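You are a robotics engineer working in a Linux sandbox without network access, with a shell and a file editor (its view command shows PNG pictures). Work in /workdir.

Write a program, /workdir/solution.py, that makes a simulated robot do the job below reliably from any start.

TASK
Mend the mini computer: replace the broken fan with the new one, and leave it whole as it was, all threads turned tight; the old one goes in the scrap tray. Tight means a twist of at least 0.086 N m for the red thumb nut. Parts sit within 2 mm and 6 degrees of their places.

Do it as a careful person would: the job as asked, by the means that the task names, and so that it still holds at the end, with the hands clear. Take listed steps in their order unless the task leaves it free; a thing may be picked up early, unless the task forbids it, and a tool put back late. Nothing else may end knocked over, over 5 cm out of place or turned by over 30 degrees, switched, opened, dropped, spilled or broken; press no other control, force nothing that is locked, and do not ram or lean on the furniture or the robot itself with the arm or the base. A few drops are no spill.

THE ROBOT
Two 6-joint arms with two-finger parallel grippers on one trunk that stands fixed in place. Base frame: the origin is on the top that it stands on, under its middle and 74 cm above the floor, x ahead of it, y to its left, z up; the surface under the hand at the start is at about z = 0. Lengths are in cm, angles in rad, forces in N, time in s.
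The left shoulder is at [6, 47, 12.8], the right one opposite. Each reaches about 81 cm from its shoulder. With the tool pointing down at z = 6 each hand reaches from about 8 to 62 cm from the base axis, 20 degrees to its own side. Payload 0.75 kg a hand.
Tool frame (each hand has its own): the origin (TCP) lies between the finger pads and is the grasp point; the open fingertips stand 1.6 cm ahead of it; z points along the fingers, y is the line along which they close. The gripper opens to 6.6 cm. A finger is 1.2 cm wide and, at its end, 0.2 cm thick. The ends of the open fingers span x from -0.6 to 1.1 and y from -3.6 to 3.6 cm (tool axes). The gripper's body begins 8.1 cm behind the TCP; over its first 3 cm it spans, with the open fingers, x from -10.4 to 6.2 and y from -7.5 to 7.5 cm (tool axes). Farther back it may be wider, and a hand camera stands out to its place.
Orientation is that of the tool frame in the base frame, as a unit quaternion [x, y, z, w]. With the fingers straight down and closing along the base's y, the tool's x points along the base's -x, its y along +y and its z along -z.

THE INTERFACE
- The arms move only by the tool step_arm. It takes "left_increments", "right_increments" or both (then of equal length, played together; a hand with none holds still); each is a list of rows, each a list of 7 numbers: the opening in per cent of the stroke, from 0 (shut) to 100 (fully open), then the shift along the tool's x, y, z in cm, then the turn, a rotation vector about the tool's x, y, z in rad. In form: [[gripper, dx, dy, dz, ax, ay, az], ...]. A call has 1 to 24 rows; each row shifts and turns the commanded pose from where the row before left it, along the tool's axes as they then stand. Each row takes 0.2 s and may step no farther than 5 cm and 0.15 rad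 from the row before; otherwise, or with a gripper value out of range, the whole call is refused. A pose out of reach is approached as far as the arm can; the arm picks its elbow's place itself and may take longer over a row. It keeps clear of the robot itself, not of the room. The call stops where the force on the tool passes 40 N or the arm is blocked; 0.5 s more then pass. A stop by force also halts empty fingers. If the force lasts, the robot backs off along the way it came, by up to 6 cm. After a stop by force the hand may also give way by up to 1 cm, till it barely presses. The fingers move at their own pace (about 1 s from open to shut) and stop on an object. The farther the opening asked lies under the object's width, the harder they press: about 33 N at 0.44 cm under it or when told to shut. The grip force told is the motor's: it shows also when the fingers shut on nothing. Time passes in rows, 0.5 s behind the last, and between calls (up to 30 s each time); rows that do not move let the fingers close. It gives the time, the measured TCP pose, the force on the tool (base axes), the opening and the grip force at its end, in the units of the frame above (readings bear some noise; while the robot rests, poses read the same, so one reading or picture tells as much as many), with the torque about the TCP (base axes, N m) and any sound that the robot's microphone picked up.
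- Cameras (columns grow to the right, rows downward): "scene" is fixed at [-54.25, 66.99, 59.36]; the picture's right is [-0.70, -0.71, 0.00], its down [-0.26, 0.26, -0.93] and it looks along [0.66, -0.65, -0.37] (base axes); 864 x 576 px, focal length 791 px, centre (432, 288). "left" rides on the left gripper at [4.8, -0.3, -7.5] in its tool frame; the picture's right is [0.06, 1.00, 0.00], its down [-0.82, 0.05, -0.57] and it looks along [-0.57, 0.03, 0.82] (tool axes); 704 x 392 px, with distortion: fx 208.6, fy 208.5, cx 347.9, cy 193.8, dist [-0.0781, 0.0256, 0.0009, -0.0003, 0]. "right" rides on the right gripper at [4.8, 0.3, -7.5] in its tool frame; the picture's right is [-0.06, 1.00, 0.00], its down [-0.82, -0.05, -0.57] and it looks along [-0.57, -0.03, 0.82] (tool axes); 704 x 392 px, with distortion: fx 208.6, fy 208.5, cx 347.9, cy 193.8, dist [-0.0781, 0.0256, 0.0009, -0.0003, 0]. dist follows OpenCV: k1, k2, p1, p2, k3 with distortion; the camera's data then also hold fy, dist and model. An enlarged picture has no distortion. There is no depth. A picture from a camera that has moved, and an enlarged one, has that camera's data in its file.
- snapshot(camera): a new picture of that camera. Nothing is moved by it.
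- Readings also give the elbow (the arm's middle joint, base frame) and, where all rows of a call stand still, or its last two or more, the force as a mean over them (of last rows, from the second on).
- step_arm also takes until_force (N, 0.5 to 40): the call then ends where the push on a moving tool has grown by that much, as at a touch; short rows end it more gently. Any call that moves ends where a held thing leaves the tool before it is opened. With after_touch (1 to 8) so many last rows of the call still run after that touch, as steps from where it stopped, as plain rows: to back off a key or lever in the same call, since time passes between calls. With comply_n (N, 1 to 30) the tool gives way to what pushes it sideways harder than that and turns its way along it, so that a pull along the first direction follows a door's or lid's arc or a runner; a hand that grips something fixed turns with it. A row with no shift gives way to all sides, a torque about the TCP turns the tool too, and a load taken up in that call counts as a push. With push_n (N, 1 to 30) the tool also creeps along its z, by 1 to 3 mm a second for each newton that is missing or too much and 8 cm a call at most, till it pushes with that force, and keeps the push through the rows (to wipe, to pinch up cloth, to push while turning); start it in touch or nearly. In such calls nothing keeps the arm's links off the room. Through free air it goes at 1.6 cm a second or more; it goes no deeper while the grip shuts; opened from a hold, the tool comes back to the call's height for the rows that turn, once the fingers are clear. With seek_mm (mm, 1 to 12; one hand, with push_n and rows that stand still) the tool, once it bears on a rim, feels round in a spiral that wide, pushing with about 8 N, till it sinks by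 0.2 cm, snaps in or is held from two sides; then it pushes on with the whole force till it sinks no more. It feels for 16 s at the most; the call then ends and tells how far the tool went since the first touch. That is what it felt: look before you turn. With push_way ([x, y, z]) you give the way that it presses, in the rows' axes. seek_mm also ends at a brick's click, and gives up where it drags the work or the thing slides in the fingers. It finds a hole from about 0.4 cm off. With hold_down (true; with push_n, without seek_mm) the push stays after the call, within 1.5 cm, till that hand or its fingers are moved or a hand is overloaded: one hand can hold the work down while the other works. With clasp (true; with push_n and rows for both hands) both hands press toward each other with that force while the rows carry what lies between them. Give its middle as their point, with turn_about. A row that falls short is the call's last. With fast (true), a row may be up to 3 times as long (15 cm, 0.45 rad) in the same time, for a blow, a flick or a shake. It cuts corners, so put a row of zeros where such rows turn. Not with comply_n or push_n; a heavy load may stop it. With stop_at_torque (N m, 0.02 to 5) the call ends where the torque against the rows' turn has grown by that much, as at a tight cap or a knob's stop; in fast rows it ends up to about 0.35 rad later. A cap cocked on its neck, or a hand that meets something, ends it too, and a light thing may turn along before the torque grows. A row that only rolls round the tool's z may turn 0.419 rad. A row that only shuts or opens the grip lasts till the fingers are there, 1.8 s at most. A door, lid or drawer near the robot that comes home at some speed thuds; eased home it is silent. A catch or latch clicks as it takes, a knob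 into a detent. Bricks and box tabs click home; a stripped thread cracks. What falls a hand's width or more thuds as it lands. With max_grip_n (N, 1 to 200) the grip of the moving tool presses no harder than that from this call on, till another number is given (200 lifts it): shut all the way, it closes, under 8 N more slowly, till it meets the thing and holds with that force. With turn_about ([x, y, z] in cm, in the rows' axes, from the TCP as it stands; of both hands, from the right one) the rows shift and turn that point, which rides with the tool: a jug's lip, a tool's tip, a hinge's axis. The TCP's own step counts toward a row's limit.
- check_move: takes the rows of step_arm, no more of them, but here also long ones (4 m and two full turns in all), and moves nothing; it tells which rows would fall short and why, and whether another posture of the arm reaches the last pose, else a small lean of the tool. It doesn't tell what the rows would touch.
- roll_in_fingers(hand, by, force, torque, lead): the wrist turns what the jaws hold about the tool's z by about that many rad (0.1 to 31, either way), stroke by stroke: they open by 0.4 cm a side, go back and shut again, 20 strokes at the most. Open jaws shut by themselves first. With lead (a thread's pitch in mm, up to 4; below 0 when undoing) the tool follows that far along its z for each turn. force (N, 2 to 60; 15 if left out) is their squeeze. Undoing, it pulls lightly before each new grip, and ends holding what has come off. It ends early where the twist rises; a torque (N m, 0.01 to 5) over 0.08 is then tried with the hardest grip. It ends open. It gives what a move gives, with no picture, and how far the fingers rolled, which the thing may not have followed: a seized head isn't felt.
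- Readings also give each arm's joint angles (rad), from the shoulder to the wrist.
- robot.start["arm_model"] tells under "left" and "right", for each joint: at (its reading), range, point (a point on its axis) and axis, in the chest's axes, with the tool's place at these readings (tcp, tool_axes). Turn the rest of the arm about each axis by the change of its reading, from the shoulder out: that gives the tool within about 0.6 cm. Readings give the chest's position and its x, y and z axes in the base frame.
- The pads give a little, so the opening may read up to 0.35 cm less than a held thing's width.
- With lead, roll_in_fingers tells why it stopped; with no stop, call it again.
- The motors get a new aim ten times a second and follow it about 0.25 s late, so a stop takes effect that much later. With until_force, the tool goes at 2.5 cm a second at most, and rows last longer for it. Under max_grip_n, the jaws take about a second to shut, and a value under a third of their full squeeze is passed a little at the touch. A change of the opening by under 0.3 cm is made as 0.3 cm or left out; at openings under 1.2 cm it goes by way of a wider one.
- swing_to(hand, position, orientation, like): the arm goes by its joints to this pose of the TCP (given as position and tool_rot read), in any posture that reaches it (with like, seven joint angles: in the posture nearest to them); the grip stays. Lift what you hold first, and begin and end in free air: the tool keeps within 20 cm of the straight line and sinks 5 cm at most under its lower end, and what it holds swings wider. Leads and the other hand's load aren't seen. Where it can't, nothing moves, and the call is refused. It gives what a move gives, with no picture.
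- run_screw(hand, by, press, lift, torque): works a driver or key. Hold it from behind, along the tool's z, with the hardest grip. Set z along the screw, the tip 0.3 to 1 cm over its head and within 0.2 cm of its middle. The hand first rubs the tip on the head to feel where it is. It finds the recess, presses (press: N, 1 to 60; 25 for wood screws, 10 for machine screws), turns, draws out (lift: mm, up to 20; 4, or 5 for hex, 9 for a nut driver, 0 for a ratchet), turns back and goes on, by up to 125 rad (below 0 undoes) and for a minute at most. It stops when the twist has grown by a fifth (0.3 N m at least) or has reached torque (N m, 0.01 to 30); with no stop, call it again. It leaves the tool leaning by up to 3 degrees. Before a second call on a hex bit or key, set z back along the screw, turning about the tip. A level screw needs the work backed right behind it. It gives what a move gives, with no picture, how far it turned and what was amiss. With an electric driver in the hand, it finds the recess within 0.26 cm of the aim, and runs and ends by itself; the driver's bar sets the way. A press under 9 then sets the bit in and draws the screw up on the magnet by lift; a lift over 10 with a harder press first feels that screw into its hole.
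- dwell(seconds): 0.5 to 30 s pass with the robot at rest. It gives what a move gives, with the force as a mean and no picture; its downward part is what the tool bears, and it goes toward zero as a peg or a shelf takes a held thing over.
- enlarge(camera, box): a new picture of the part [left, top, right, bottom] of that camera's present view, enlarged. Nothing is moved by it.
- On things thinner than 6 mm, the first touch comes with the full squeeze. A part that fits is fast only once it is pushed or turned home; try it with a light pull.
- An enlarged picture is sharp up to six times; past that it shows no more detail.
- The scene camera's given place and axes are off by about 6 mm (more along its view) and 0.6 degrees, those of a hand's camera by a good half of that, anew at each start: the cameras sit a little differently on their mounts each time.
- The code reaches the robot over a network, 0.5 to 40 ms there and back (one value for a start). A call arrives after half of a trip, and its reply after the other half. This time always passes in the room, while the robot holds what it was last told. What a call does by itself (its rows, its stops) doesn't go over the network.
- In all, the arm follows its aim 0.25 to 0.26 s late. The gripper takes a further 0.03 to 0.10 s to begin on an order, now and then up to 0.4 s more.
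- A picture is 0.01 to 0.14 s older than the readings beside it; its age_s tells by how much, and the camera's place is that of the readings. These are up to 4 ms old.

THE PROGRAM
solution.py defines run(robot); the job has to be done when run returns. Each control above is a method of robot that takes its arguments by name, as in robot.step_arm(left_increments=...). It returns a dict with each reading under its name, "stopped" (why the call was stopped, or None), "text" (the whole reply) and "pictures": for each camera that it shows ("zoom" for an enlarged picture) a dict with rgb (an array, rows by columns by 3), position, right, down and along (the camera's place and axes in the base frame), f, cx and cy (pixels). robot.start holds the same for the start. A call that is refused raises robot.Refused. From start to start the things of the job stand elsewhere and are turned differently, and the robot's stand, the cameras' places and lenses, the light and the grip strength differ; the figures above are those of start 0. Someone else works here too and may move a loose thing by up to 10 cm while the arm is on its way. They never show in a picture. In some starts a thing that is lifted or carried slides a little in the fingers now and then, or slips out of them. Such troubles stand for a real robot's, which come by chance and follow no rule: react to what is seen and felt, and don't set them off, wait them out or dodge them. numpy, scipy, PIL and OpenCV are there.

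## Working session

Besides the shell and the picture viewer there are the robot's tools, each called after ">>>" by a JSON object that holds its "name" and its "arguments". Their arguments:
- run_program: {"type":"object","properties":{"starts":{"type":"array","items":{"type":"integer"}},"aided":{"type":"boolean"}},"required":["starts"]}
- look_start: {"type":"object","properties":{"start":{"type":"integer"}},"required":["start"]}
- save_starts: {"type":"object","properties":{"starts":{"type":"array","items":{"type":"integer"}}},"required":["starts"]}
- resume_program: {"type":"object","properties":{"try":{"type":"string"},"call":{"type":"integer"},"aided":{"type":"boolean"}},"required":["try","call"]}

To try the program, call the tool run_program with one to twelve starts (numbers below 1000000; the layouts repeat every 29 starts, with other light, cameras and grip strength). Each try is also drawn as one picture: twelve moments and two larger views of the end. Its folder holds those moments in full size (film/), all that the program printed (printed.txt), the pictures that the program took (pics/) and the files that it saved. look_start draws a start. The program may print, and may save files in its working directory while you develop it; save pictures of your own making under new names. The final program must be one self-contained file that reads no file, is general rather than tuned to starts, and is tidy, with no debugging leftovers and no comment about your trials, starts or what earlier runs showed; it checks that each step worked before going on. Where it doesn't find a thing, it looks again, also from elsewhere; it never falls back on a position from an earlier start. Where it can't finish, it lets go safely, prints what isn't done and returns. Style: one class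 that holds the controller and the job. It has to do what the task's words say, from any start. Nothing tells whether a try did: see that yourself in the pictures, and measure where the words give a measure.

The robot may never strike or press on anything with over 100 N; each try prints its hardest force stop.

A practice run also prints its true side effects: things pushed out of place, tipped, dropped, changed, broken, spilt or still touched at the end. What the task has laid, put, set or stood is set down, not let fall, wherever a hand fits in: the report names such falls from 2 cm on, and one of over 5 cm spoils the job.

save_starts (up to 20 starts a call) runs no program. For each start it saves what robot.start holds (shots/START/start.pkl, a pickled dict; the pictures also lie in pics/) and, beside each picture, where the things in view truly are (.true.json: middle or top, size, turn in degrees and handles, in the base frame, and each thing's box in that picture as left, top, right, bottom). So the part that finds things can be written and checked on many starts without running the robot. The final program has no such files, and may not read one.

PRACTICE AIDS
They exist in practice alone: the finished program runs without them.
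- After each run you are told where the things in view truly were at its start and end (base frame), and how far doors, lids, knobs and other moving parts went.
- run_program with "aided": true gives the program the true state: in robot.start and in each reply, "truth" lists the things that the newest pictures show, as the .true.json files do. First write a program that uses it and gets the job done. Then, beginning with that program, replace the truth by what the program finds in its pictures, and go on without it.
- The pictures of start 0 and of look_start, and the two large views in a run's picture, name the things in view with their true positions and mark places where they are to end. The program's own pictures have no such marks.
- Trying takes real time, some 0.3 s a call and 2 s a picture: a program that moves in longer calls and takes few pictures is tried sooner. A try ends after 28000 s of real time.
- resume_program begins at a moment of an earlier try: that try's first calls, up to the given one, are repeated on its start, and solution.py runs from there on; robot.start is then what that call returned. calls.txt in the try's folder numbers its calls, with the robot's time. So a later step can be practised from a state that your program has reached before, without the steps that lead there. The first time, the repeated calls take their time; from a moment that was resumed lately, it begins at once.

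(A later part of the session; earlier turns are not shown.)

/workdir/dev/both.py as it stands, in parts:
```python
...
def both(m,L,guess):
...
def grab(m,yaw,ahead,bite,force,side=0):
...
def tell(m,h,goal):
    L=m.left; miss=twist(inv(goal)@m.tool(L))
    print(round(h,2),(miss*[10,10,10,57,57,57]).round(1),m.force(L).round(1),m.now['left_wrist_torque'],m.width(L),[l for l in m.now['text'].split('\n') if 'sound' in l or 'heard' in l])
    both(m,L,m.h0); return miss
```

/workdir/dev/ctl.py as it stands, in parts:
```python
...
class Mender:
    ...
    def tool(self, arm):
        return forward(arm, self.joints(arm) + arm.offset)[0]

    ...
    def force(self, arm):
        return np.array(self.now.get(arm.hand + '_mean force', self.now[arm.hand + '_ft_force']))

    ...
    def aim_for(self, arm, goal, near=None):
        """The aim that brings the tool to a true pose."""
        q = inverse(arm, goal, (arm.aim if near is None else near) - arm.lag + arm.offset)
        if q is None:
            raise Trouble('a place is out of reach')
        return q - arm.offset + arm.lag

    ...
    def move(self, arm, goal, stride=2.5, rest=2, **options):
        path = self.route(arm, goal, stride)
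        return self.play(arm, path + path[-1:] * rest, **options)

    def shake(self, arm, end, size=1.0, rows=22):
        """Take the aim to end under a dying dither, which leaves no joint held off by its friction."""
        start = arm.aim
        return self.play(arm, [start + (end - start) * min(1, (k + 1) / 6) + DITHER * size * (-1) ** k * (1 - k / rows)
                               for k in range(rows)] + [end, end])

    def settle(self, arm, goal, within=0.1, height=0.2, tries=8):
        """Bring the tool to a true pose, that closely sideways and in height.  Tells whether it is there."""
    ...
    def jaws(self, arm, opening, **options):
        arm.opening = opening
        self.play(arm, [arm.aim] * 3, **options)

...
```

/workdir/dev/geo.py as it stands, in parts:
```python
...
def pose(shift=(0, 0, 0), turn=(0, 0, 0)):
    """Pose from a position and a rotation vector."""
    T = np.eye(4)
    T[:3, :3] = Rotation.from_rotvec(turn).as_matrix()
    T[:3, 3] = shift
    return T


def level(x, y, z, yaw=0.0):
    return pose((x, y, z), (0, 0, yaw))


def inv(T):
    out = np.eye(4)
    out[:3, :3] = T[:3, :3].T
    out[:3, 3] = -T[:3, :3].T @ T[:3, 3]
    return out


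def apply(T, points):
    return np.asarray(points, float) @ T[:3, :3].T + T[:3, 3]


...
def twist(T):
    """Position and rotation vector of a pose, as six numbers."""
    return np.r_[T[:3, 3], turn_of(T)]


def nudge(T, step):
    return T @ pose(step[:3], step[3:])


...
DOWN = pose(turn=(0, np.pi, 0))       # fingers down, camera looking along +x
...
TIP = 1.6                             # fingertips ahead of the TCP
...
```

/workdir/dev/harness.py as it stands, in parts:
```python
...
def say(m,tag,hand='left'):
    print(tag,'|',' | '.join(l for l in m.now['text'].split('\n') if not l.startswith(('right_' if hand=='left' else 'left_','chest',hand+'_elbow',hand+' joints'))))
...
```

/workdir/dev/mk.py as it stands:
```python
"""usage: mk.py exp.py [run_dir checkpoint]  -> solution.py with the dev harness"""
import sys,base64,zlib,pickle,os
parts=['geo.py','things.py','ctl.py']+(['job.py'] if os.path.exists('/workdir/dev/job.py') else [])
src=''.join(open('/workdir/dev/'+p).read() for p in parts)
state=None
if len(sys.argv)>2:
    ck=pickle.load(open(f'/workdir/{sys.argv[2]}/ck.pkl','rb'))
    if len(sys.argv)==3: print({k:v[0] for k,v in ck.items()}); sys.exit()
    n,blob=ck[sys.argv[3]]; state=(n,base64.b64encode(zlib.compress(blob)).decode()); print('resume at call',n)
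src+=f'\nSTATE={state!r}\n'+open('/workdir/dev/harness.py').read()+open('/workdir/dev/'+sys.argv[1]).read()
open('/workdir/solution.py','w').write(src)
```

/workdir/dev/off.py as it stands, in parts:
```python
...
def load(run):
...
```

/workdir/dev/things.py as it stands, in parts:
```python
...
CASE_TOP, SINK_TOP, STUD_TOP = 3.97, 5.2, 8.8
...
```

>>> {"name": "resume_program", "arguments": {"try": "runs/020_start1", "call": 176, "aided": true}}

```text
start 1: the program ran to its end; ended at 538 s after 45 calls; force stops 0; side effects: mc fan old is still touched; picture: runs/022_start1/film.png
truly, at the start (base frame, cm): mini computer middle [22.3, 14.4, 4.4], turned -45.0 degrees; new fan middle [40.8, 3.9, 0.8], turned 122.0 degrees; dust filter middle [22.3, 14.4, 7.0], turned -45.0 degrees; finger guard middle [22.3, 14.4, 7.5], turned -45.0 degrees; red thumb nut middle [19.4, 14.4, 8.3], turned -45.0 degrees; red thumb nut middle [25.1, 14.4, 8.3], turned -45.0 degrees; broken fan middle [22.3, 14.4, 5.9], turned -45.0 degrees; scrap tray top [27.5, -17.3, 0.4], turned -58.0 degrees; scrap tray middle [27.5, -17.3, 1.4], turned -58.0 degrees
truly, at the end (base frame, cm): mini computer middle [21.9, 14.7, 8.7], turned -44.0 degrees; new fan middle [40.8, 3.9, 0.8], turned 122.0 degrees; dust filter middle [29.0, 32.8, 0.3], turned -43.0 degrees; finger guard middle [18.9, 30.9, 0.3], turned -43.0 degrees; red thumb nut middle [6.6, 26.9, 0.6], turned -71.0 degrees; red thumb nut middle [4.6, 21.0, 0.6], turned -82.0 degrees; broken fan middle [22.2, 14.7, 10.7], turned -44.0 degrees; scrap tray top [27.5, -17.3, 0.4], turned -58.0 degrees; scrap tray middle [27.5, -17.3, 1.4], turned -58.0 degrees; leaflet middle [57.6, 9.4, 13.3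], turned -91.0 degrees
 [-2.4 -2.  15.8 -0.  -1.4  1.7] fan/grip [-0.2  0.1  0.2  0.1 -0.5 -0.1] pc [-1.   2.6 -3.7  0.1  1.2 -1.9] studs [16.3, 15.3]
2.8 [ 0.7  0.8 14.1  0.   0.4 -0.3] [  0.3  -1.3 -15.8] [0.11, -0.08, -0.02] 4.91 []
      9 0.56 0.92 fan/pc [-1.9 -2.1 16.9 -0.1 -1.1  2. ] fan/grip [-0.2  0.   0.2  0.2 -0.4 -0. ] pc [-0.8  3.5 -2.5  0.4  1.1 -1.9] studs [17.2, 16.5]
3.2 [ 0.6  0.4 15.5 -0.1  0.3  0. ] [  1.7  -1.6 -15.3] [0.21, -0.04, -0.05] 4.91 []
      10 0.53 0.98 fan/pc [-1.5 -1.5 14.7  0.3 -1.7  1.7] fan/grip [-0.2  0.   0.1  0.1 -0.4 -0.1] pc [-1.6  2.   2.2 -0.   1.6 -1.8] studs [15.4, 14.0]
3.6 [ 0.8  0.3 16.2 -0.3  0.5 -0. ] [  0.8  -2.3 -16.1] [0.21, 0.05, -0.01] 4.91 []
      11 0.51 0.93 fan/pc [-1.9 -2.2 15.8  0.3 -1.3  1.9] fan/grip [-0.2  0.   0.1  0.1 -0.3 -0. ] pc [-1.5  2.7  4.3  0.2  1.6 -2. ] studs [16.4, 15.3]
3.98 [-0.5 -0.7 15.4  0.1 -0.1  0.1] [  0.2  -2.1 -15.2] [0.1, 0.0, -0.07] 4.91 []
      12 0.5 0.95 fan/pc [-1.5 -2.  16.5 -0.1 -1.1  2. ] fan/grip [-0.1  0.   0.   0.1 -0.3 -0.1] pc [ 0.6  1.5  8.4  0.2  0.8 -2.3] studs [16.9, 16.2]
4.38 [ 1.  -0.5 15.3  0.  -0.1 -0.1] [  1.1  -1.  -15.3] [0.14, -0.05, 0.01] 4.91 []
      13 0.04 0.93 fan/pc [-1.5  0.2 38.7  0.4 -0.1 -0.2] fan/grip [-0.2  0.   0.1  0.1 -0.1 -0. ] pc [ 0.1 -1.  -9.7 -0.2 -0.1  0.1] studs [38.9, 38.6]
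4.78 [ 0.2  1.1 15.6 -0.1  0.1  0. ] [ -0.6   0.7 -15.8] [0.09, 0.03, -0.07] 4.91 []
      14 0.04 0.95 fan/pc [-0.7 -0.1 39.   0.1  0.1 -0.2] fan/grip [-0.2  0.   0.   0.1 -0.1 -0.1] pc [ 0.   1.6 -6.5  0.2 -0.   0. ] studs [39.0, 39.0]
5.18 [-0.9  0.1 15.5  0.2 -0.1 -0.2] [  0.5  -1.5 -15.4] [0.26, 0.02, -0.01] 4.91 []
      15 0.06 0.95 fan/pc [ 0.7  0.2 38.5 -0.1 -0.3  0.2] fan/grip [-0.2  0.  -0.   0.1  0.  -0. ] pc [-0.6  0.1 -1.8  0.1  0.2 -0.1] studs [38.6, 38.4]
5.58 [-0.2 -1.  16.6 -0.1  0.2  0. ] [  0.5  -1.7 -15.6] [0.1, -0.06, 0.0] 4.91 []
      16 0.18 0.97 fan/pc [-1.7  0.  40.  -0.6  1.6  0.5] fan/grip [-0.2  0.  -0.   0.1  0.1 -0.1] pc [ 3.8  0.4 -0.3  0.8 -1.3 -0.7] studs [39.3, 40.8]
5.93 [-0.3  0.6 15.6 -0.1 -0.1  0.1] [  1.5  -1.4 -15. ] [0.21, 0.07, -0.04] 4.91 []
      17 0.13 0.94 fan/pc [ 0.1 -1.7 46.2  2.5 -0.2 -2.5] fan/grip [-0.2  0.  -0.   0.1  0.1 -0. ] pc [-0.8 -1.8 -2.  -2.2  0.3  2.3] studs [47.1, 45.2]
6.33 [ 0.5 -0.3 16.6 -0.   0.2 -0. ] [  1.8  -2.5 -14.4] [0.22, -0.02, 0.0] 4.91 []
      18 0.15 0.96 fan/pc [-0.  -2.9 48.2 -0.4 -0.5 -0. ] fan/grip [-0.2  0.1 -0.1  0.1  0.2 -0.1] pc [-2.6  3.8 -1.2  0.6  0.9 -0.1] studs [48.2, 48.2]
```

```bash
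cd /workdir; head -22 runs/022_start1/printed.txt | cut -c1-190; ls runs/022_start1/film runs/022_start1/pics | head -40; python3 - <<'EOF'
import cv2,glob,numpy as np
f=sorted(glob.glob('/workdir/runs/022_start1/film/*.png'))
a=cv2.imread('/workdir/start0/pics/000_scene.png'); b=cv2.imread(f[9]); print(a.shape,b.shape)
b=cv2.resize(b,(int(b.shape[1]*a.shape[0]/b.shape[0]),a.shape[0]))
cv2.imwrite('/workdir/m1.png',np.hstack([a,b]))
import pickle
s=pickle.load(open('/workdir/shots/0/start.pkl','rb')); print(s['arm_model']['left'])
EOF
```

```text
 pc 0 0.97 [22.964 14.625  7.824] [-42.077   0.168]
  settle 2 [0.5 0.8 0.7 0.  0.1 0. ]
 pc 1 0.98 [22.932 14.658  7.818] [-42.085   0.253]
  settle 2 [-0.3 -0.5  0.4  0.1 -0.  -0.1]
  shut 4.91 32.7 [-0.158  0.28   0.097]
      2 1.0 0.97 fan/pc [-0.1 -0.2 -0.1  0.1  0.1 -0.1] fan/grip [-0.2  0.1 -0.   0.   0.3 -0.1] pc [-0.  -0.1 -0.1 -0.   0.1  0. ] studs [-0.1, -0.0]
0.4 [ 1.8  0.3  4.2 -0.3  0.4  0. ] [ 1.1 -3.1 -4.1] [0.14, -0.17, 0.08] 4.91 []
      3 0.97 1.0 fan/pc [-2.4  0.2  0.2  0.4  0.2  0.7] fan/grip [-0.2  0.1  0.1  0.1 -0.2 -0.1] pc [-0.   0.3  0.   0.1  0.1 -0.9] studs [0.3, 0.1]
0.8 [ 3.1  0.3  7.7 -0.3  0.9  0.4] [-0.1 -1.5 -8.1] [0.06, -0.29, -0.05] 4.91 []
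      4 0.97 1.0 fan/pc [-1.7 -0.6  0.3  1.3  0.3  0.6] fan/grip [-0.2  0.1  0.2  0.1 -0.5 -0.1] pc [-2.3  0.   0.3 -0.7  0.2 -1.2] studs [0.7, -0.0]
1.2 [ 1.4 -0.2 10.4 -0.1  0.8 -0.2] [ 0.8 -2.1 -9.7] [0.1, -0.16, 0.07] 4.91 []
      5 1.0 1.0 fan/pc [-0.3 -0.2  0.7  1.4  0.2 -0.2] fan/grip [-0.2  0.   0.2  0.1 -0.5 -0.1] pc [-1.9 -1.1  1.3 -1.1  0.1  0.2] studs [1.1, 0.3]
1.6 [ 1.2  1.5 11.2 -0.5  0.5  0.1] [  1.2  -1.7 -12.8] [0.08, -0.18, -0.01] 4.91 []
      6 1.0 0.98 fan/pc [ 0.7  1.   2.   1.8 -1.   0.1] fan/grip [-0.2  0.1  0.2  0.1 -0.5 -0.1] pc [-3.6 -0.6  3.3 -1.1  1.  -0.4] studs [3.0, 1.0]
2.0 [ 1.2  0.9 12.  -0.2  0.3  0.1] [  2.1  -3.2 -11.8] [0.18, -0.2, -0.02] 4.91 []
      7 1.0 0.98 fan/pc [-0.1 -0.1  3.   3.3 -2.8 -0.2] fan/grip [-0.2  0.1  0.2  0.1 -0.5 -0. ] pc [-4.5 -2.1  5.7 -2.9  2.6 -0.1] studs [5.1, 0.9]
2.4 [ 1.4  0.4 12.3  0.1  0.3  0. ] [  0.7  -2.1 -12.8] [0.23, -0.12, 0.08] 4.91 []
      8 0.57 0.95 fan/pc [-2.4 -2.  15.8 -0.  -1.4  1.7] fan/grip [-0.2  0.1  0.2  0.1 -0.5 -0.1] pc [-1.   2.6 -3.7  0.1  1.2 -1.9] studs [16.3, 15.3]
2.8 [ 0.7  0.8 14.1  0.   0.4 -0.3] [  0.3  -1.3 -15.8] [0.11, -0.08, -0.02] 4.91 []
      9 0.56 0.92 fan/pc [-1.9 -2.1 16.9 -0.1 -1.1  2. ] fan/grip [-0.2  0.   0.2  0.2 -0.4 -0. ] pc [-0.8  3.5 -2.5  0.4  1.1 -1.9] studs [17.2, 16.5]
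3.2 [ 0.6  0.4 15.5 -0.1  0.3  0. ] [  1.7  -1.6 -15.3] [0.21, -0.04, -0.05] 4.91 []
      10 0.53 0.98 fan/pc [-1.5 -1.5 14.7  0.3 -1.7  1.7] fan/grip [-0.2  0.   0.1  0.1 -0.4 -0.1] pc [-1.6  2.   2.2 -0.   1.6 -1.8] studs [15.4, 14.0]
runs/022_start1/film:
00_455s.png
01_455s.png
02_483s.png
03_483s.png
04_483s.png
05_511s.png
06_511s.png
07_538s.png
08_538s.png
09_538s.png
10_538s.png
11_538s.png

runs/022_start1/pics:
223_zoom.json
223_zoom.png
227_zoom.json
227_zoom.png
232_zoom.json
232_zoom.png
234_zoom.json
234_zoom.png
236_zoom.json
236_zoom.png
238_zoom.json
238_zoom.png
240_zoom.json
240_zoom.png
242_zoom.json
242_zoom.png
244_zoom.json
244_zoom.png
247_zoom.json
247_zoom.png
249_zoom.json
249_zoom.png
251_zoom.json
251_zoom.png
253_zoom.json
(576, 864, 3) (400, 640, 3)
{'at': [0.92607, 0.39183, 0.00017, 1.04004, -0.00017, 1.73189, 0.92031], 'range': [[-3.05433, 3.05433], [-1.81514, 1.22173], [0.0, 0.0], [0.03491, 3.10669], [-3.05433, 3.05433], [-1.8326, 2.19911], [-3.05433, 3.05433]], 'point': [[6.0, 47.0, -4.8], [6.0, 47.0, 0.0], [6.0, 47.0, 0.0], [16.19, 33.45, 25.46], [28.1, 17.62, 28.23], [34.05, 9.7, 29.61], [33.91, 9.89, 19.14]], 'axis': [[0.0, 0.0, -1.0], [0.7992, 0.601, 0.0], [0.0, 0.0, 0.0], [0.7992, 0.601, 0.0], [-0.5952, 0.7915, -0.1386], [0.7992, 0.601, 0.0001], [0.0132, -0.0177, 0.9998]], 'slides': [False, False, False, False, False, False, False], 'tcp': [33.79, 10.06, 9.64], 'tool_axes': [[-0.9999, 0.0047, 0.0125], [0.0049, 0.9998, 0.0177], [-0.0124, 0.0177, -0.9998]]}
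```

View /workdir/m1.png

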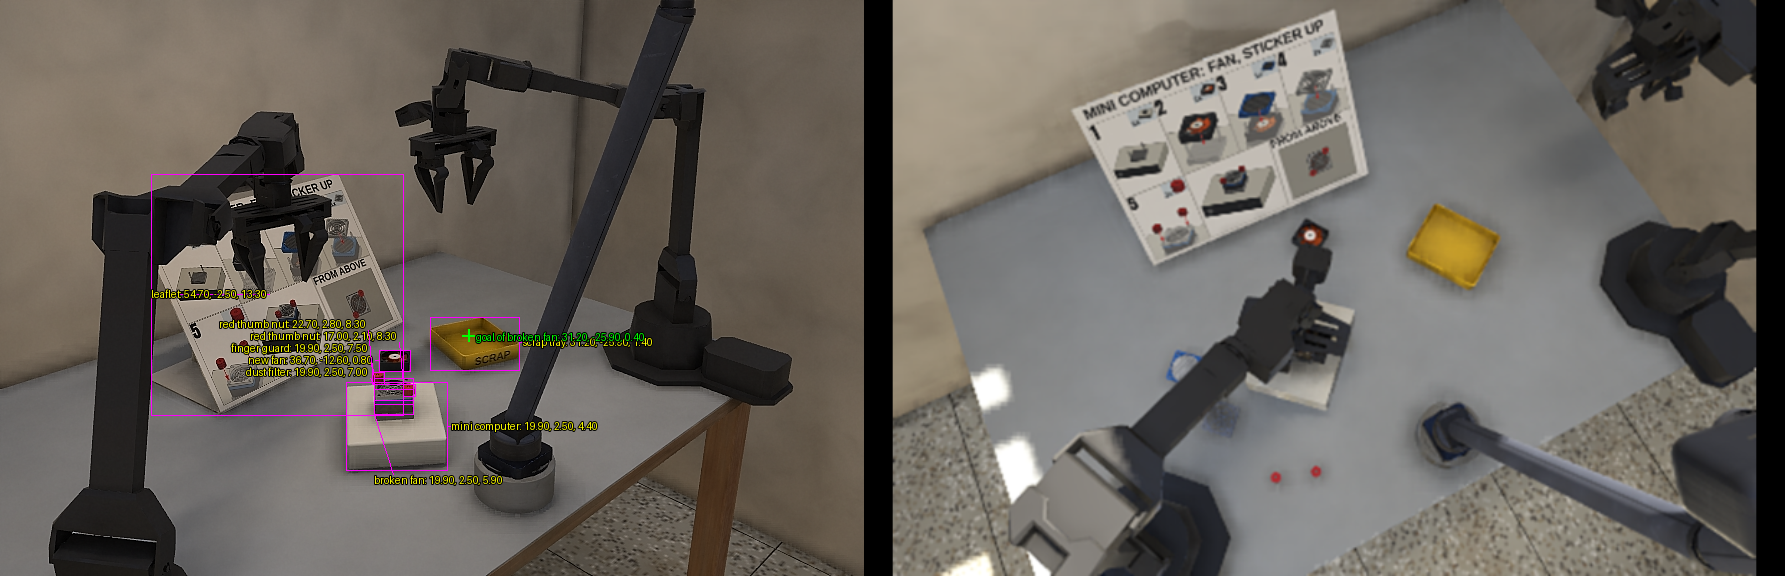

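```bash
cd /workdir; cat > dev/c5.py <<'EOF'
import pickle,numpy as np
np.set_printoptions(precision=3,suppress=True,linewidth=200)
L=pickle.load(open('/workdir/runs/019_start13/log.pkl','rb'))
D=np.array([a-q for a,q,J,F,T in L]); 
tau=np.array([-(J[:3].T@np.array(F)/100+J[3:].T@np.array(T)) for a,q,J,F,T in L])
for j in range(6):
    A=np.c_[D[:,j],np.ones(len(D))]; c=np.linalg.lstsq(A,tau[:,j],rcond=None)[0]
    print(j,'K',c.round(2),'res',(tau[:,j]-A@c).std().round(3),'tau sd',tau[:,j].std().round(3),'D sd',D[:,j].std().round(4), 'rev',(1/np.polyfit(tau[:,j],D[:,j],1)[0]).round(1))
for k in range(0,len(L),2): print((D[k]*1000).round(1),tau[k].round(2),L[k][3])
EOF
python3 dev/c5.py
```

```text
0 K [29.18  0.02] res 0.189 tau sd 0.201 D sd 0.0024 rev 248.1
1 K [142.31   0.18] res 0.838 tau sd 1.727 D sd 0.0106 rev 186.1
2 K [124.03   0.67] res 0.754 tau sd 1.16 D sd 0.0071 rev 214.8
3 K [ 7.93 -0.04] res 0.123 tau sd 0.124 D sd 0.0022 rev 403.5
4 K [64.54 -0.1 ] res 0.396 tau sd 0.56 D sd 0.0061 rev 129.2
5 K [1.52 0.  ] res 0.037 tau sd 0.037 D sd 0.003 rev 104.3
[  1.5 -10.6  -3.7   1.9   2.4   3.3] [0.22 0.01 1.46 0.12 0.96 0.02] [ 2.37 -4.7   0.15]
[ -7.7  12.8 -20.7   5.6   3.3 -10.8] [-0.28 -0.41 -1.81 -0.07 -1.02 -0.06] [-2.92  4.76 -1.29]
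[-7.4  8.8  0.4  4.9  1.  -0.4] [-0.2   0.73  0.6  -0.14  0.03  0.03] [-0.18 -0.64  1.84]
[-0.7 -2.8 -6.6  2.9  6.7 -0.8] [ 0.2   0.4   1.25  0.03  0.63 -0.07] [ 1.7 -3.1  0.7]
[-0.8 -4.7 -4.6  7.8  0.4 -3.8] [-0.48 -0.22  0.14 -0.18  0.24  0.04] [-0.6 -1.3 -0.8]
[-3.  -3.  -4.3  3.3  2.4  0.4] [-0.24 -0.11 -0.5  -0.14 -0.29 -0.04] [-1.2  1.1 -0.1]
[ 3.2 -1.9 -9.4  3.9  5.8  3.9] [0.35 0.24 0.62 0.15 0.31 0.04] [ 1.5 -1.1  0.4]
[ 1.5 -4.7 -9.1  3.6  4.6  2.4] [-0.32 -0.56 -0.36 -0.06  0.05  0.06] [-0.6 -0.2 -1.5]
[ 1.7 -4.1 -8.8  3.   3.   5.5] [ 0.08 -0.44 -0.56  0.1  -0.16  0.01] [-0.2  1.  -1. ]
[-0.6 -5.6 -4.6  5.7  3.   0.1] [ 0.2  -0.16  0.57 -0.12  0.27  0.02] [ 1.55 -2.18 -0.13]
[ -2.  -16.9 -12.9   0.8   9.7   2.6] [ 0.05 -2.54 -1.27  0.01  0.63 -0.02] [ 0.3 -0.7 -7.3]
[ -3.7 -27.3 -18.3   4.3   3.5  -0.8] [ 0.27 -1.6   0.11  0.08  0.87 -0.06] [ 2.  -3.4 -4.5]
[ -2.3 -25.6 -20.6   8.5   4.8  -3.4] [ 0.04 -4.33 -1.85  0.08  1.   -0.02] [  1.2  -2.8 -11.6]
[-0.7  7.6 -6.6  2.4 -3.1  1.3] [ 0.02  0.34 -0.53 -0.   -0.54 -0.03] [-1.03  2.36  1.21]
[  0.9 -10.8 -19.3   5.    1.7  -1.1] [ 0.07 -1.11 -0.68  0.04  0.13 -0.06] [ 0.11 -0.18 -2.86]
[-2.8  8.4  0.1  5.3 -2.7  3.1] [-0.22  0.73  0.71 -0.1   0.06 -0.03] [-0.2  -1.02  2.01]
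[-1.3  0.2 -3.9  4.4  0.6 -1. ] [ 0.06 -0.   -0.32  0.03 -0.21  0.  ] [-0.3  1.1  0.1]
[  1.7  -3.2 -10.    4.3   7.    0.1] [-0.09 -0.14  0.25 -0.03  0.2   0.04] [ 0.4 -1.2 -0.4]
[-1.4 -1.1 -8.6  0.2  5.4  2.2] [-0.4  -0.3  -0.86 -0.15 -0.41 -0.03] [-1.9  1.7 -0.6]
[-2.6 -4.6 -0.9  4.6  5.7 -2.9] [ 0.08 -0.05  0.4   0.08  0.33  0.06] [ 0.9 -1.2 -0.4]
[-0.1 -4.4 -0.2  4.3  1.3 -5.2] [ 0.06 -0.06  0.5   0.08  0.38  0.05] [ 1.  -1.6 -0.4]
[-0.1 -5.4 -6.1  4.2  4.4 -1.4] [ 0.21 -0.34 -0.54  0.09 -0.25  0.02] [ 0.1  1.2 -0.6]
[ -0.1 -10.1 -12.1   4.3  15.   -2.7] [-0.02 -1.96 -0.54  0.05  0.82  0.04] [ 0.82 -1.97 -5.99]
[ -0.8 -19.8 -21.4   6.7  13.3  -3.4] [ 0.01 -3.7  -2.7   0.16  0.2   0.01] [-0.6   1.35 -9.94]
[  0.5 -28.8 -24.2   4.3  11.2  -2.2] [-0.01 -5.02 -2.99  0.24  0.66  0.05] [  0.21  -0.43 -13.51]
[ -1.5   0.3  -3.1   2.  -15.9  -5.4] [-0.07  2.07  0.5  -0.12 -0.94 -0.03] [-1.12  2.19  6.41]
[-1.9  0.4 -4.1  3.4  2.9 -4.2] [-0.03  0.1   0.05  0.01 -0.02 -0.01] [-0.11  0.02  0.27]
[ -0.9 -15.4 -10.8   2.6   1.8  -0.6] [-0.09 -0.92 -0.3  -0.05  0.24  0.05] [ 0.41 -1.18 -2.23]
[-0.   6.8 -2.4  4.8  6.8  3. ] [ 0.02  0.69  0.67 -0.05  0.08 -0.01] [ 0.34 -0.73  1.79]
[-2.3 -4.5 -0.9  5.3  1.6 -2. ] [-0.16  0.29  0.44 -0.07  0.14 -0.  ] [ 0.  -1.   0.7]
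[-0.5 -4.3 -2.7  7.   2.4 -5.1] [ 0.2  -0.21  0.11  0.1   0.14  0.04] [ 0.9 -0.6 -0.5]
[ -0.7 -12.5  -3.3   4.    5.8  -2.6] [ 0.01 -1.18  0.28 -0.05  0.95  0.  ] [ 1.3 -3.1 -3.9]
[ -1.8 -19.6 -11.4   2.1  12.1   0.2] [-0.03 -1.69  0.63  0.    1.44 -0.04] [ 2.1 -5.4 -5.4]
[ -8.1 -28.3 -15.4   5.5   2.7  -1.4] [-0.51 -4.26 -2.63  0.03  0.3   0.02] [ -0.9  -1.  -10.8]
[-2.5  8.1 -1.   6.5 -5.2 -5.5] [ 0.2   2.6   0.84 -0.09 -0.9  -0.08] [-0.74  2.63  7.47]
[-2.2  5.  -3.7  7.1  4.5 -4.7] [-0.03  0.38 -0.28 -0.05 -0.36  0.03] [-0.76  1.72  1.08]
[ -7.3 -13.4  -4.2   8.4   3.5  -8.2] [-0.12 -0.19  1.37 -0.07  1.05 -0.04] [ 1.81 -5.16 -0.34]
[ 2.8  4.8  3.   7.9  0.9 -4.5] [0.16 0.73 0.78 0.06 0.12 0.05] [ 0.9  -0.76  1.9 ]
[-2.8 -4.2 -7.7  8.1  0.8 -4.7] [ 0.11 -0.36 -1.06  0.03 -0.54 -0.01] [-0.9  2.7 -0.6]
[-1.3  1.9 -6.9  5.   2.4 -5.1] [-0.08 -0.34 -0.61  0.03 -0.26 -0.  ] [-0.7  1.1 -0.7]
[-3.5 -0.9 -7.4 10.2  4.  -5.2] [-0.13  0.23  0.05 -0.02  0.08 -0.03] [-0.58  0.35  0.15]
[ -2.2 -10.1 -15.6   8.9  13.6  -4. ] [ 0.13 -1.15 -0.22  0.11  0.6  -0.03] [ 0.85 -1.37 -3.72]
[ -1.7 -18.5 -18.6   7.8   9.1  -3.2] [-0.06 -4.2  -2.93  0.12  0.23  0.01] [ -0.43   0.61 -11.17]
[ -0.4 -25.5 -27.8   6.5   9.3  -3.8] [ 0.   -5.32 -3.42  0.05  0.44 -0.05] [ -0.08  -0.17 -14.1 ]
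[-4.1  6.6 -1.7  8.5  1.7 -6.2] [-0.12  0.83 -0.17 -0.05 -0.58  0.06] [-1.07  2.11  2.57]
```

```bash
cd /workdir; cat > dev/x11.py <<'EOF'
def lean(arm,p,tilt,spin=0):
    out=np.array(p[:2])-arm.points[0,:2]; a=np.arctan2(out[1],out[0])+spin
    return level(*p,a)@pose(turn=(0,-tilt,0))@DOWN@pose((-.37,0,-TIP))
def scene(m):
    m.robot.enlarge(camera='scene',box=[150,130,600,430])
def hold(m,p,force):
    R=m.right; p=apply(m.pc,(*p,CASE_TOP)); g=lean(R,p,np.radians(58))
    m.jaws(R,0)
    m.move(R,level(0,-6,10)@g); m.move(R,level(0,0,3)@g,1); m.settle(R,level(0,0,2)@g,.3,.3)
    m.move(R,level(0,0,-3)@g,.3,until_force=10); say(m,'touch','right')
    print((twist(inv(g)@m.tool(R))*[10,10,10,57,57,57]).round(1),m.tool(R)[:3,3])
    way=(m.tool(R)[:3,:3].T@[0,0,-1]).round(3).tolist()
    for k in range(2):
        m.now=m.robot.step_arm(right_increments=[[0,0,0,0,0,0,0]]*20,push_n=force,push_way=way,hold_down=True); say(m,'push','right')
        print((twist(inv(g)@m.tool(R))*[10,10,10,57,57,57]).round(1),m.tool(R)[:3,3])
    scene(m)
def exp(m):
    L=m.left; R=m.right
    grip=grab(m,np.pi/2,-.9,1.1,200)
    hold(m,(-.5,-5),25)
    both(m,L,m.h0)
    G=lambda h:m.pc@level(0,0,h)@grip
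    fix=np.zeros(6); h=0
    for k in range(16):
        z=(inv(G(0))@m.tool(L))[2,3]
        h=min(h+.5,3.6-z)
        if not m.shake(L,m.aim_for(L,nudge(G(h),fix)),.5,8): break
        fix-=tell(m,h,G(h))*[.6,.6,0,.6,.6,.6]; print('     right',m.force(R),m.tool(R)[:3,3])
        if z<-1.2: break
    scene(m)
EOF
cat dev/both.py dev/x11.py > dev/x.py; python3 dev/mk.py x.py runs/020_start1 fa
```

```text
resume at call 176
```

>>> {"name": "resume_program", "arguments": {"try": "runs/020_start1", "call": 176, "aided": true}}

```text
start 1: the program ran to its end; ended at 558 s after 50 calls; force stops 0; side effects: mc base is still touched; mc fan old is still touched; picture: runs/023_start1/film.png
truly, at the start (base frame, cm): mini computer middle [22.3, 14.4, 4.4], turned -45.0 degrees; new fan middle [40.8, 3.9, 0.8], turned 122.0 degrees; dust filter middle [22.3, 14.4, 7.0], turned -45.0 degrees; finger guard middle [22.3, 14.4, 7.5], turned -45.0 degrees; red thumb nut middle [19.4, 14.4, 8.3], turned -45.0 degrees; red thumb nut middle [25.1, 14.4, 8.3], turned -45.0 degrees; broken fan middle [22.3, 14.4, 5.9], turned -45.0 degrees; scrap tray top [27.5, -17.3, 0.4], turned -58.0 degrees; scrap tray middle [27.5, -17.3, 1.4], turned -58.0 degrees
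truly, at the end (base frame, cm): mini computer middle [22.3, 14.7, 4.4], turned -43.0 degrees; new fan middle [40.8, 3.9, 0.8], turned 122.0 degrees; dust filter middle [29.0, 32.8, 0.3], turned -43.0 degrees; finger guard middle [18.9, 30.9, 0.3], turned -43.0 degrees; red thumb nut middle [6.6, 26.9, 0.6], turned -71.0 degrees; red thumb nut middle [4.6, 21.0, 0.6], turned -82.0 degrees; broken fan middle [22.3, 14.7, 8.0], turned -43.0 degrees; scrap tray top [27.5, -17.3, 0.4], turned -58.0 degrees; scrap tray middle [27.5, -17.3, 1.4], turned -58.0 degrees; leaflet middle [57.6, 9.4, 13.3], turned -91.0 degrees
13, 0.0, 1.735, 3.063, 0.408, 3.053]
[-24.3  11.5  27.3  -1.4 -10.9  -9.5] [18.63 13.86  5.74]
      3 1.0 1.0 fan/pc [-0.1 -0.1  0.1  0.  -0.3  0. ] fan/grip [-0.1  0.3  0.1 -0.1 -0.  -0.1] pc [-0.2 -0.1 -0.  -0.1  0.1 -0.1] studs [0.2, -0.0]
0.5 [-0.   0.3  5.4  0.1 -0.  -0.3] [-0.1 -2.5 -8.8] [-0.33, -0.37, 0.16] 4.88 []
      4 1.0 0.99 fan/pc [-0.3  0.1  0.1 -0.1 -0.2  0.2] fan/grip [-0.   0.2  0.2 -0.1 -0.1 -0.1] pc [-0.2 -0.1  0.1 -0.1  0.  -0. ] studs [0.1, 0.1]
     right [-2.7 -4.3 29.6] [18.65 13.89  5.74]
1.0 [-0.1  0.5  9.7 -0.4 -0.1 -0.2] [  2.1  -6.2 -11.8] [-0.21, -0.38, 0.19] 4.88 []
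      5 1.0 1.0 fan/pc [-0.6  0.3  0.9  0.1  0.4  0.1] fan/grip [-0.   0.3  0.1  0.  -0.  -0.1] pc [-0.  -0.1 -0.1 -0.2  0.  -0.1] studs [0.8, 1.0]
     right [-0.7 -3.9 29.7] [18.67 13.92  5.72]
1.5 [-0.2  0.6 12.5 -0.7 -0.2  0. ] [  3.3  -7.7 -19.2] [-0.07, -0.25, 0.1] 4.88 []
      6 1.0 1.0 fan/pc [-0.7  0.3  2.8  0.1  0.4 -0.1] fan/grip [-0.1  0.2  0.1 -0.  -0.3 -0. ] pc [-0.1 -0.1  0.2 -0.1  0.  -0. ] studs [2.7, 2.9]
     right [-2.1 -2.7 29.6] [18.69 13.94  5.73]
2.0 [ 0.1  0.4 16.6 -0.8 -0.3  0.2] [  3.6  -6.6 -21.2] [-0.35, -0.54, 0.09] 4.88 []
      7 1.0 0.99 fan/pc [-0.5  0.   4.   0.3  0.4 -0.2] fan/grip [-0.1  0.2  0.   0.  -0.3 -0. ] pc [-0.1 -0.1 -0.  -0.1  0.  -0.1] studs [4.0, 4.0]
     right [-2.  -2.8 29. ] [18.72 13.96  5.72]
2.5 [-0.4  0.4 19.7 -0.7 -0.5  0.2] [  4.8 -10.7 -20.3] [-0.02, -0.26, 0.01] 4.88 []
      8 1.0 1.0 fan/pc [-0.6  0.6  6.   0.6  0.2 -0.2] fan/grip [-0.   0.2 -0.1  0.1 -0.5  0.1] pc [ 0.1 -0.1 -0.2 -0.1 -0.  -0. ] studs [6.1, 5.8]
     right [-1.5 -2.2 30.1] [18.74 13.99  5.74]
3.0 [-0.3  0.5 18.7 -0.5 -0.2 -0.1] [  3.5  -8.3 -20.5] [-0.21, -0.55, 0.05] 4.88 []
      9 1.0 0.99 fan/pc [-0.5  0.3 11.7  0.2 -0.1  0.2] fan/grip [-0.1  0.2 -0.   0.1 -0.5  0.1] pc [-0.2 -0.1  0.  -0.2  0.  -0.1] studs [11.8, 11.6]
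     right [-0.9 -3.3 28.5] [18.75 14.01  5.74]
3.5 [-0.2  0.4 19.6 -0.3  0.1  0.1] [  3.1  -7.3 -20.4] [-0.23, -0.53, 0.04] 4.88 []
      10 1.0 0.99 fan/pc [-0.5  0.3 15.9  0.1 -0.2 -0.1] fan/grip [-0.1  0.2 -0.   0.1 -0.6  0.1] pc [ 0.  -0.3 -0.1 -0.2 -0.   0. ] studs [16.0, 15.8]
     right [-0.7 -2.8 28.8] [18.77 14.03  5.74]
4.0 [-0.3  0.5 19.7 -0.2 -0.1 -0.1] [  4.1  -8.6 -20.1] [-0.25, -0.52, 0.04] 4.88 []
      11 1.0 1.0 fan/pc [-0.6  0.4 20.8  0.3 -0.4  0. ] fan/grip [-0.1  0.2 -0.   0.2 -0.6  0. ] pc [-0.2 -0.2 -0.1 -0.1  0.1  0. ] studs [21.0, 20.6]
     right [-0.6 -2.5 28.9] [18.78 14.04  5.74]
```

```bash
cd /workdir
head -16 runs/023_start1/printed.txt | cut -c1-1100; ls runs/023_start1/pics | head -50 | tr '\n' ' '; python3 - <<'EOF'
import cv2,glob,numpy as np
f=sorted(glob.glob('/workdir/runs/023_start1/pics/*.png'))
a=[cv2.imread(x) for x in f]; print([x.shape for x in a])
F=sorted(glob.glob('/workdir/runs/023_start1/film/*.png'))
ims=[cv2.resize(x,(900,600)) for x in (a[3],a[-1],a[-2],cv2.imread(F[-1]))]
cv2.imwrite('/workdir/m1.png',np.vstack([np.hstack(ims[:2]),np.hstack(ims[2:])]))
EOF
```

```text
 pc 0 1.0 [22.955 14.581  7.831] [-41.964   0.129]
  settle 2 [-0.3  0.2  0.7  0.2 -0.  -0.2]
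 pc 1 0.98 [22.915 14.6    7.815] [-41.997   0.234]
  settle 4 [-0.1  0.3  0.5  0.  -0.2 -0.1]
  shut 4.88 32.6 [ 0.276 -0.173  0.06 ]
      2 1.0 0.92 fan/pc [-0.1 -0.1 -0.  -0.1 -0.1 -0. ] fan/grip [-0.1  0.3  0.1 -0.1  0.  -0.2] pc [-0.2 -0.1  0.1 -0.2  0.  -0. ] studs [-0.1, -0.0]
CUT None ['right hand out of reach, approached as far as the arm can: row 2 (row 2: joint 4, 6 at its end (1 is at the shoulder); short by 1.0 cm and 0.07 rad)']
CUT None ['right hand out of reach, approached as far as the arm can: row 2 (row 2: joint 4, 6 at its end (1 is at the shoulder); short by 2.3 cm and 0.087 rad)']
CUT None ['right hand out of reach, approached as far as the arm can: row 2 (row 2: joint 4, 6 at its end (1 is at the shoulder); short by 2.3 cm and 0.087 rad)']
CUT None ['right hand out of reach, approached as far as the arm can: row 2 (row 2: joint 4, 6 at its end (1 is at the shoulder); short by 1.7 cm and 0.087 rad)']
CUT None ['right hand out of reach, approached as far as the arm can: row 2 (row 2: joint 4, 6 at its end (1 is at the shoulder); short by 1.7 cm and 0.087 rad)']
CUT None ['right hand out of reach, approached as far as the arm can: row 2 (row 2: joint 4, 6 at its end (1 is at the shoulder); short by 1.7 cm and 0.087 rad)']
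CUT None ['right hand out of reach, approached as far as the arm can: row 2 (row 2: joint 4, 6 at its end (1 is at the shoulder); short by 1.7 cm and 0.087 rad)']
CUT None ['right hand out of reach, approached as far as the arm can: row 2 (row 2: joint 4, 6 at its end (1 is at the shoulder); short by 1.7 cm and 0.087 rad)']
  settle 8 [ -0.9  13.1  14.6  -1.7  -1.8 -10. ]
CUT None ['right hand out of reach, approached as far as the arm can: row 1 (row 1: joint 4, 6 at its end (1 is at the shoulder); short by 0.1 cm and 0.14 rad)']
223_zoom.json 223_zoom.png 227_zoom.json 227_zoom.png 234_zoom.json 234_zoom.png 252_zoom.json 252_zoom.png 253_zoom.json 253_zoom.png 255_zoom.json 255_zoom.png 258_zoom.json 258_zoom.png 260_zoom.json 260_zoom.png 262_zoom.json 262_zoom.png 264_zoom.json 264_zoom.png 266_zoom.json 266_zoom.png 268_zoom.json 268_zoom.png 270_zoom.json 270_zoom.png 271_zoom.json 271_zoom.png [(390, 704, 3), (390, 704, 3), (390, 704, 3), (576, 864, 3), (390, 704, 3), (390, 704, 3), (390, 704, 3), (390, 704, 3), (390, 704, 3), (390, 704, 3), (390, 704, 3), (390, 704, 3), (390, 704, 3), (576, 864, 3)]
```

View /workdir/m1.png

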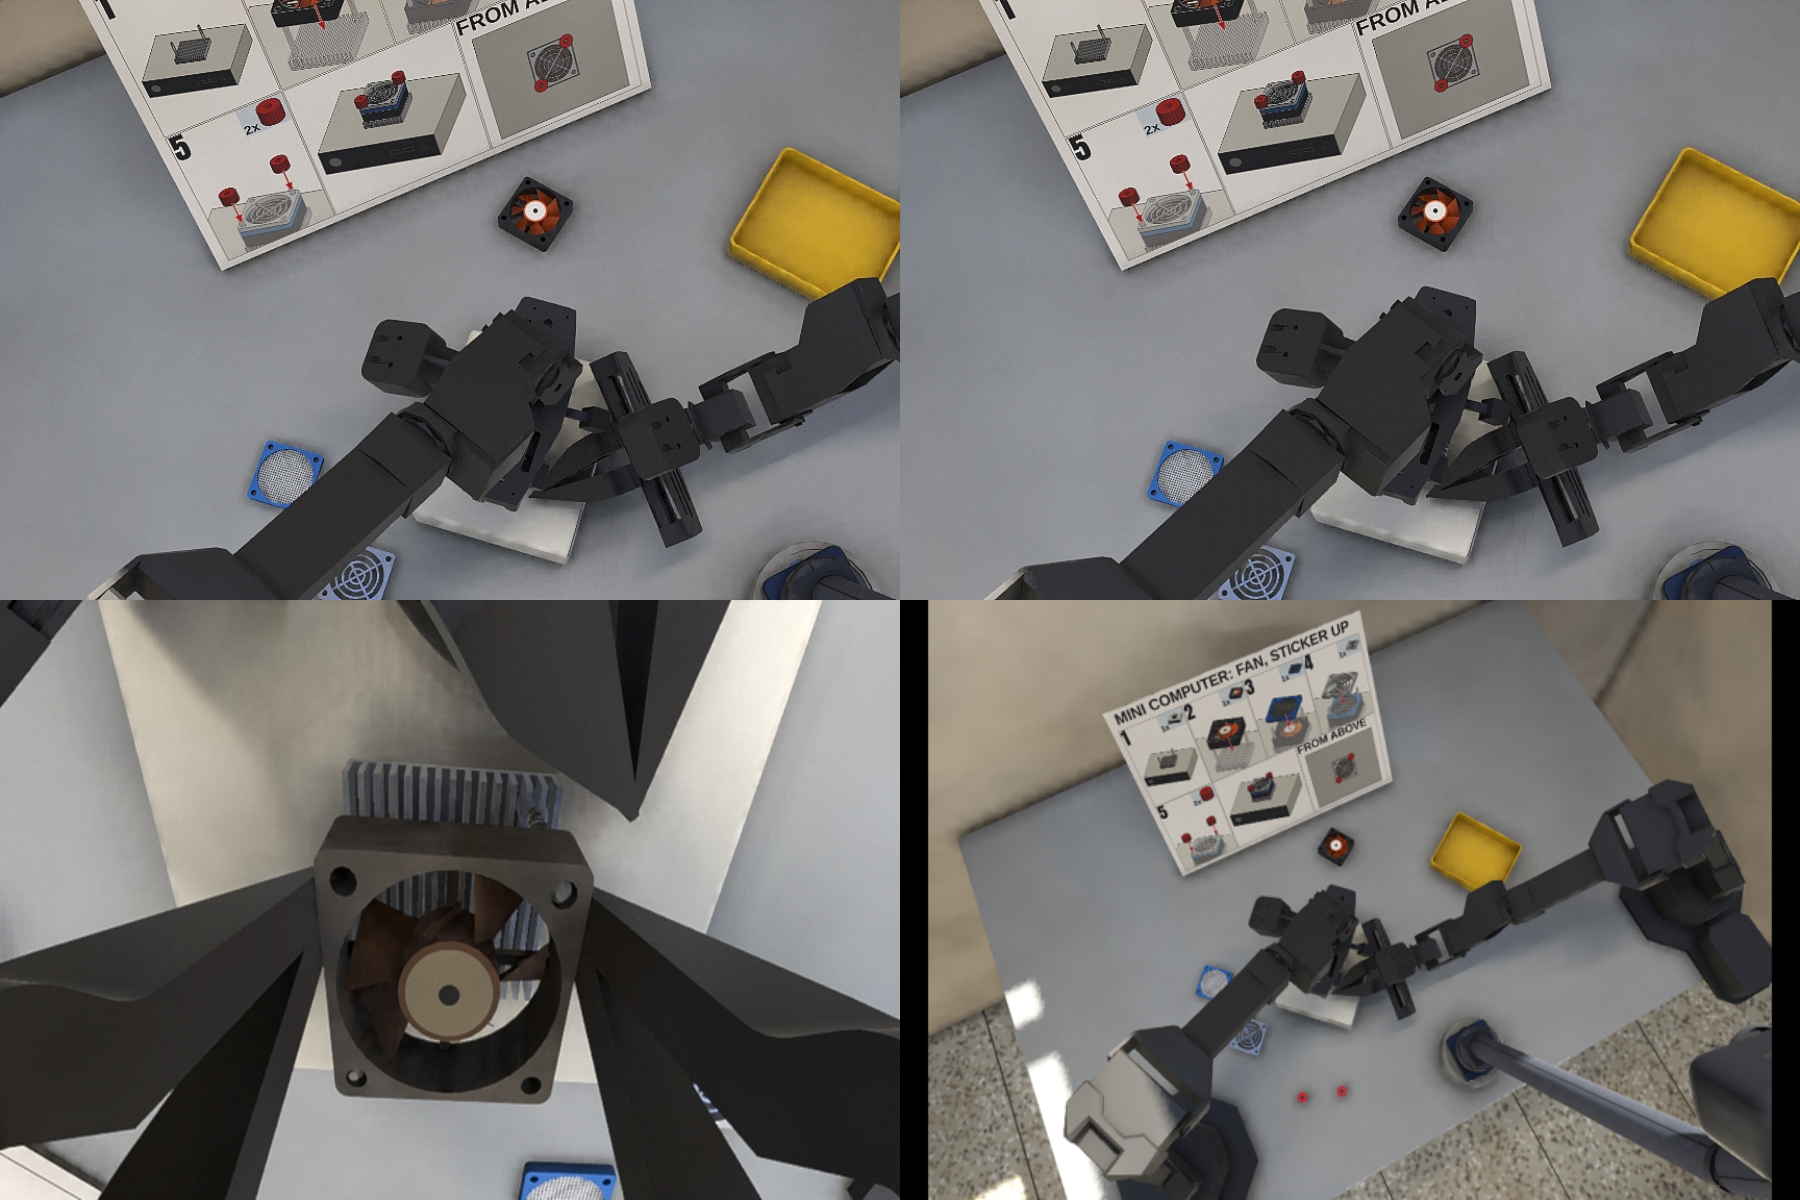

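```bash
cd /workdir; grep -A1 -E "^(touch|push)" runs/023_start1/printed.txt | cut -c1-1300
```

```text
touch | t: 528.5 | right_position: [18.02, 11.57, 6.37] | right_tool_rot: [-0.601, 0.626, 0.286, 0.406] | right_ft_force: [1.4, 3.2, -1.4] | right_wrist_torque: [0.05, 0.0, 0.0] | right_gripper_width: 0.0 | right_finger_force: 26.0 | right_joint angles: [1.363, 0.51, 0.0, 1.772, 3.068, 0.178, 3.054] | right hand out of reach, approached as far as the arm can: row 1 (row 1: joint 4, 6 at its end (1 is at the shoulder); short by 0.1 cm and 0.14 rad)
[-17.1  12.4   3.9  -1.4  -1.7  -9.5] [18.02 11.57  6.37]
push | t: 533.1 | right_position: [18.45, 13.62, 5.74] | right_tool_rot: [-0.578, 0.595, 0.325, 0.454] | right_ft_force: [-0.7, -4.3, 26.9] | right_mean force: [-0.86, -2.54, 16.74] | right_still pressing with: 25 | right_wrist_torque: [0.09, -0.04, -0.06] | right_gripper_width: 0.0 | right_finger_force: 25.7 | right_joint angles: [1.358, 0.6, 0.0, 1.742, 3.063, 0.386, 3.053]
[-22.8  12.7  25.   -1.5 -10.   -9.7] [18.45 13.62  5.74]
push | t: 537.6 | right_position: [18.63, 13.86, 5.74] | right_tool_rot: [-0.574, 0.593, 0.329, 0.46] | right_ft_force: [-2.1, -5.0, 29.7] | right_mean force: [-1.47, -4.83, 28.53] | right_still pressing with: 25 | right_wrist_torque: [0.09, 0.0, -0.08] | right_gripper_width: 0.0 | right_finger_force: 26.0 | right_joint angles: [1.356, 0.613, 0.0, 1.735, 3.063, 0.408, 3.053]
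[-24.3  11.5  27.3  -1.4 -10.9  -9.5] [18.63 13.86  5.74]
```

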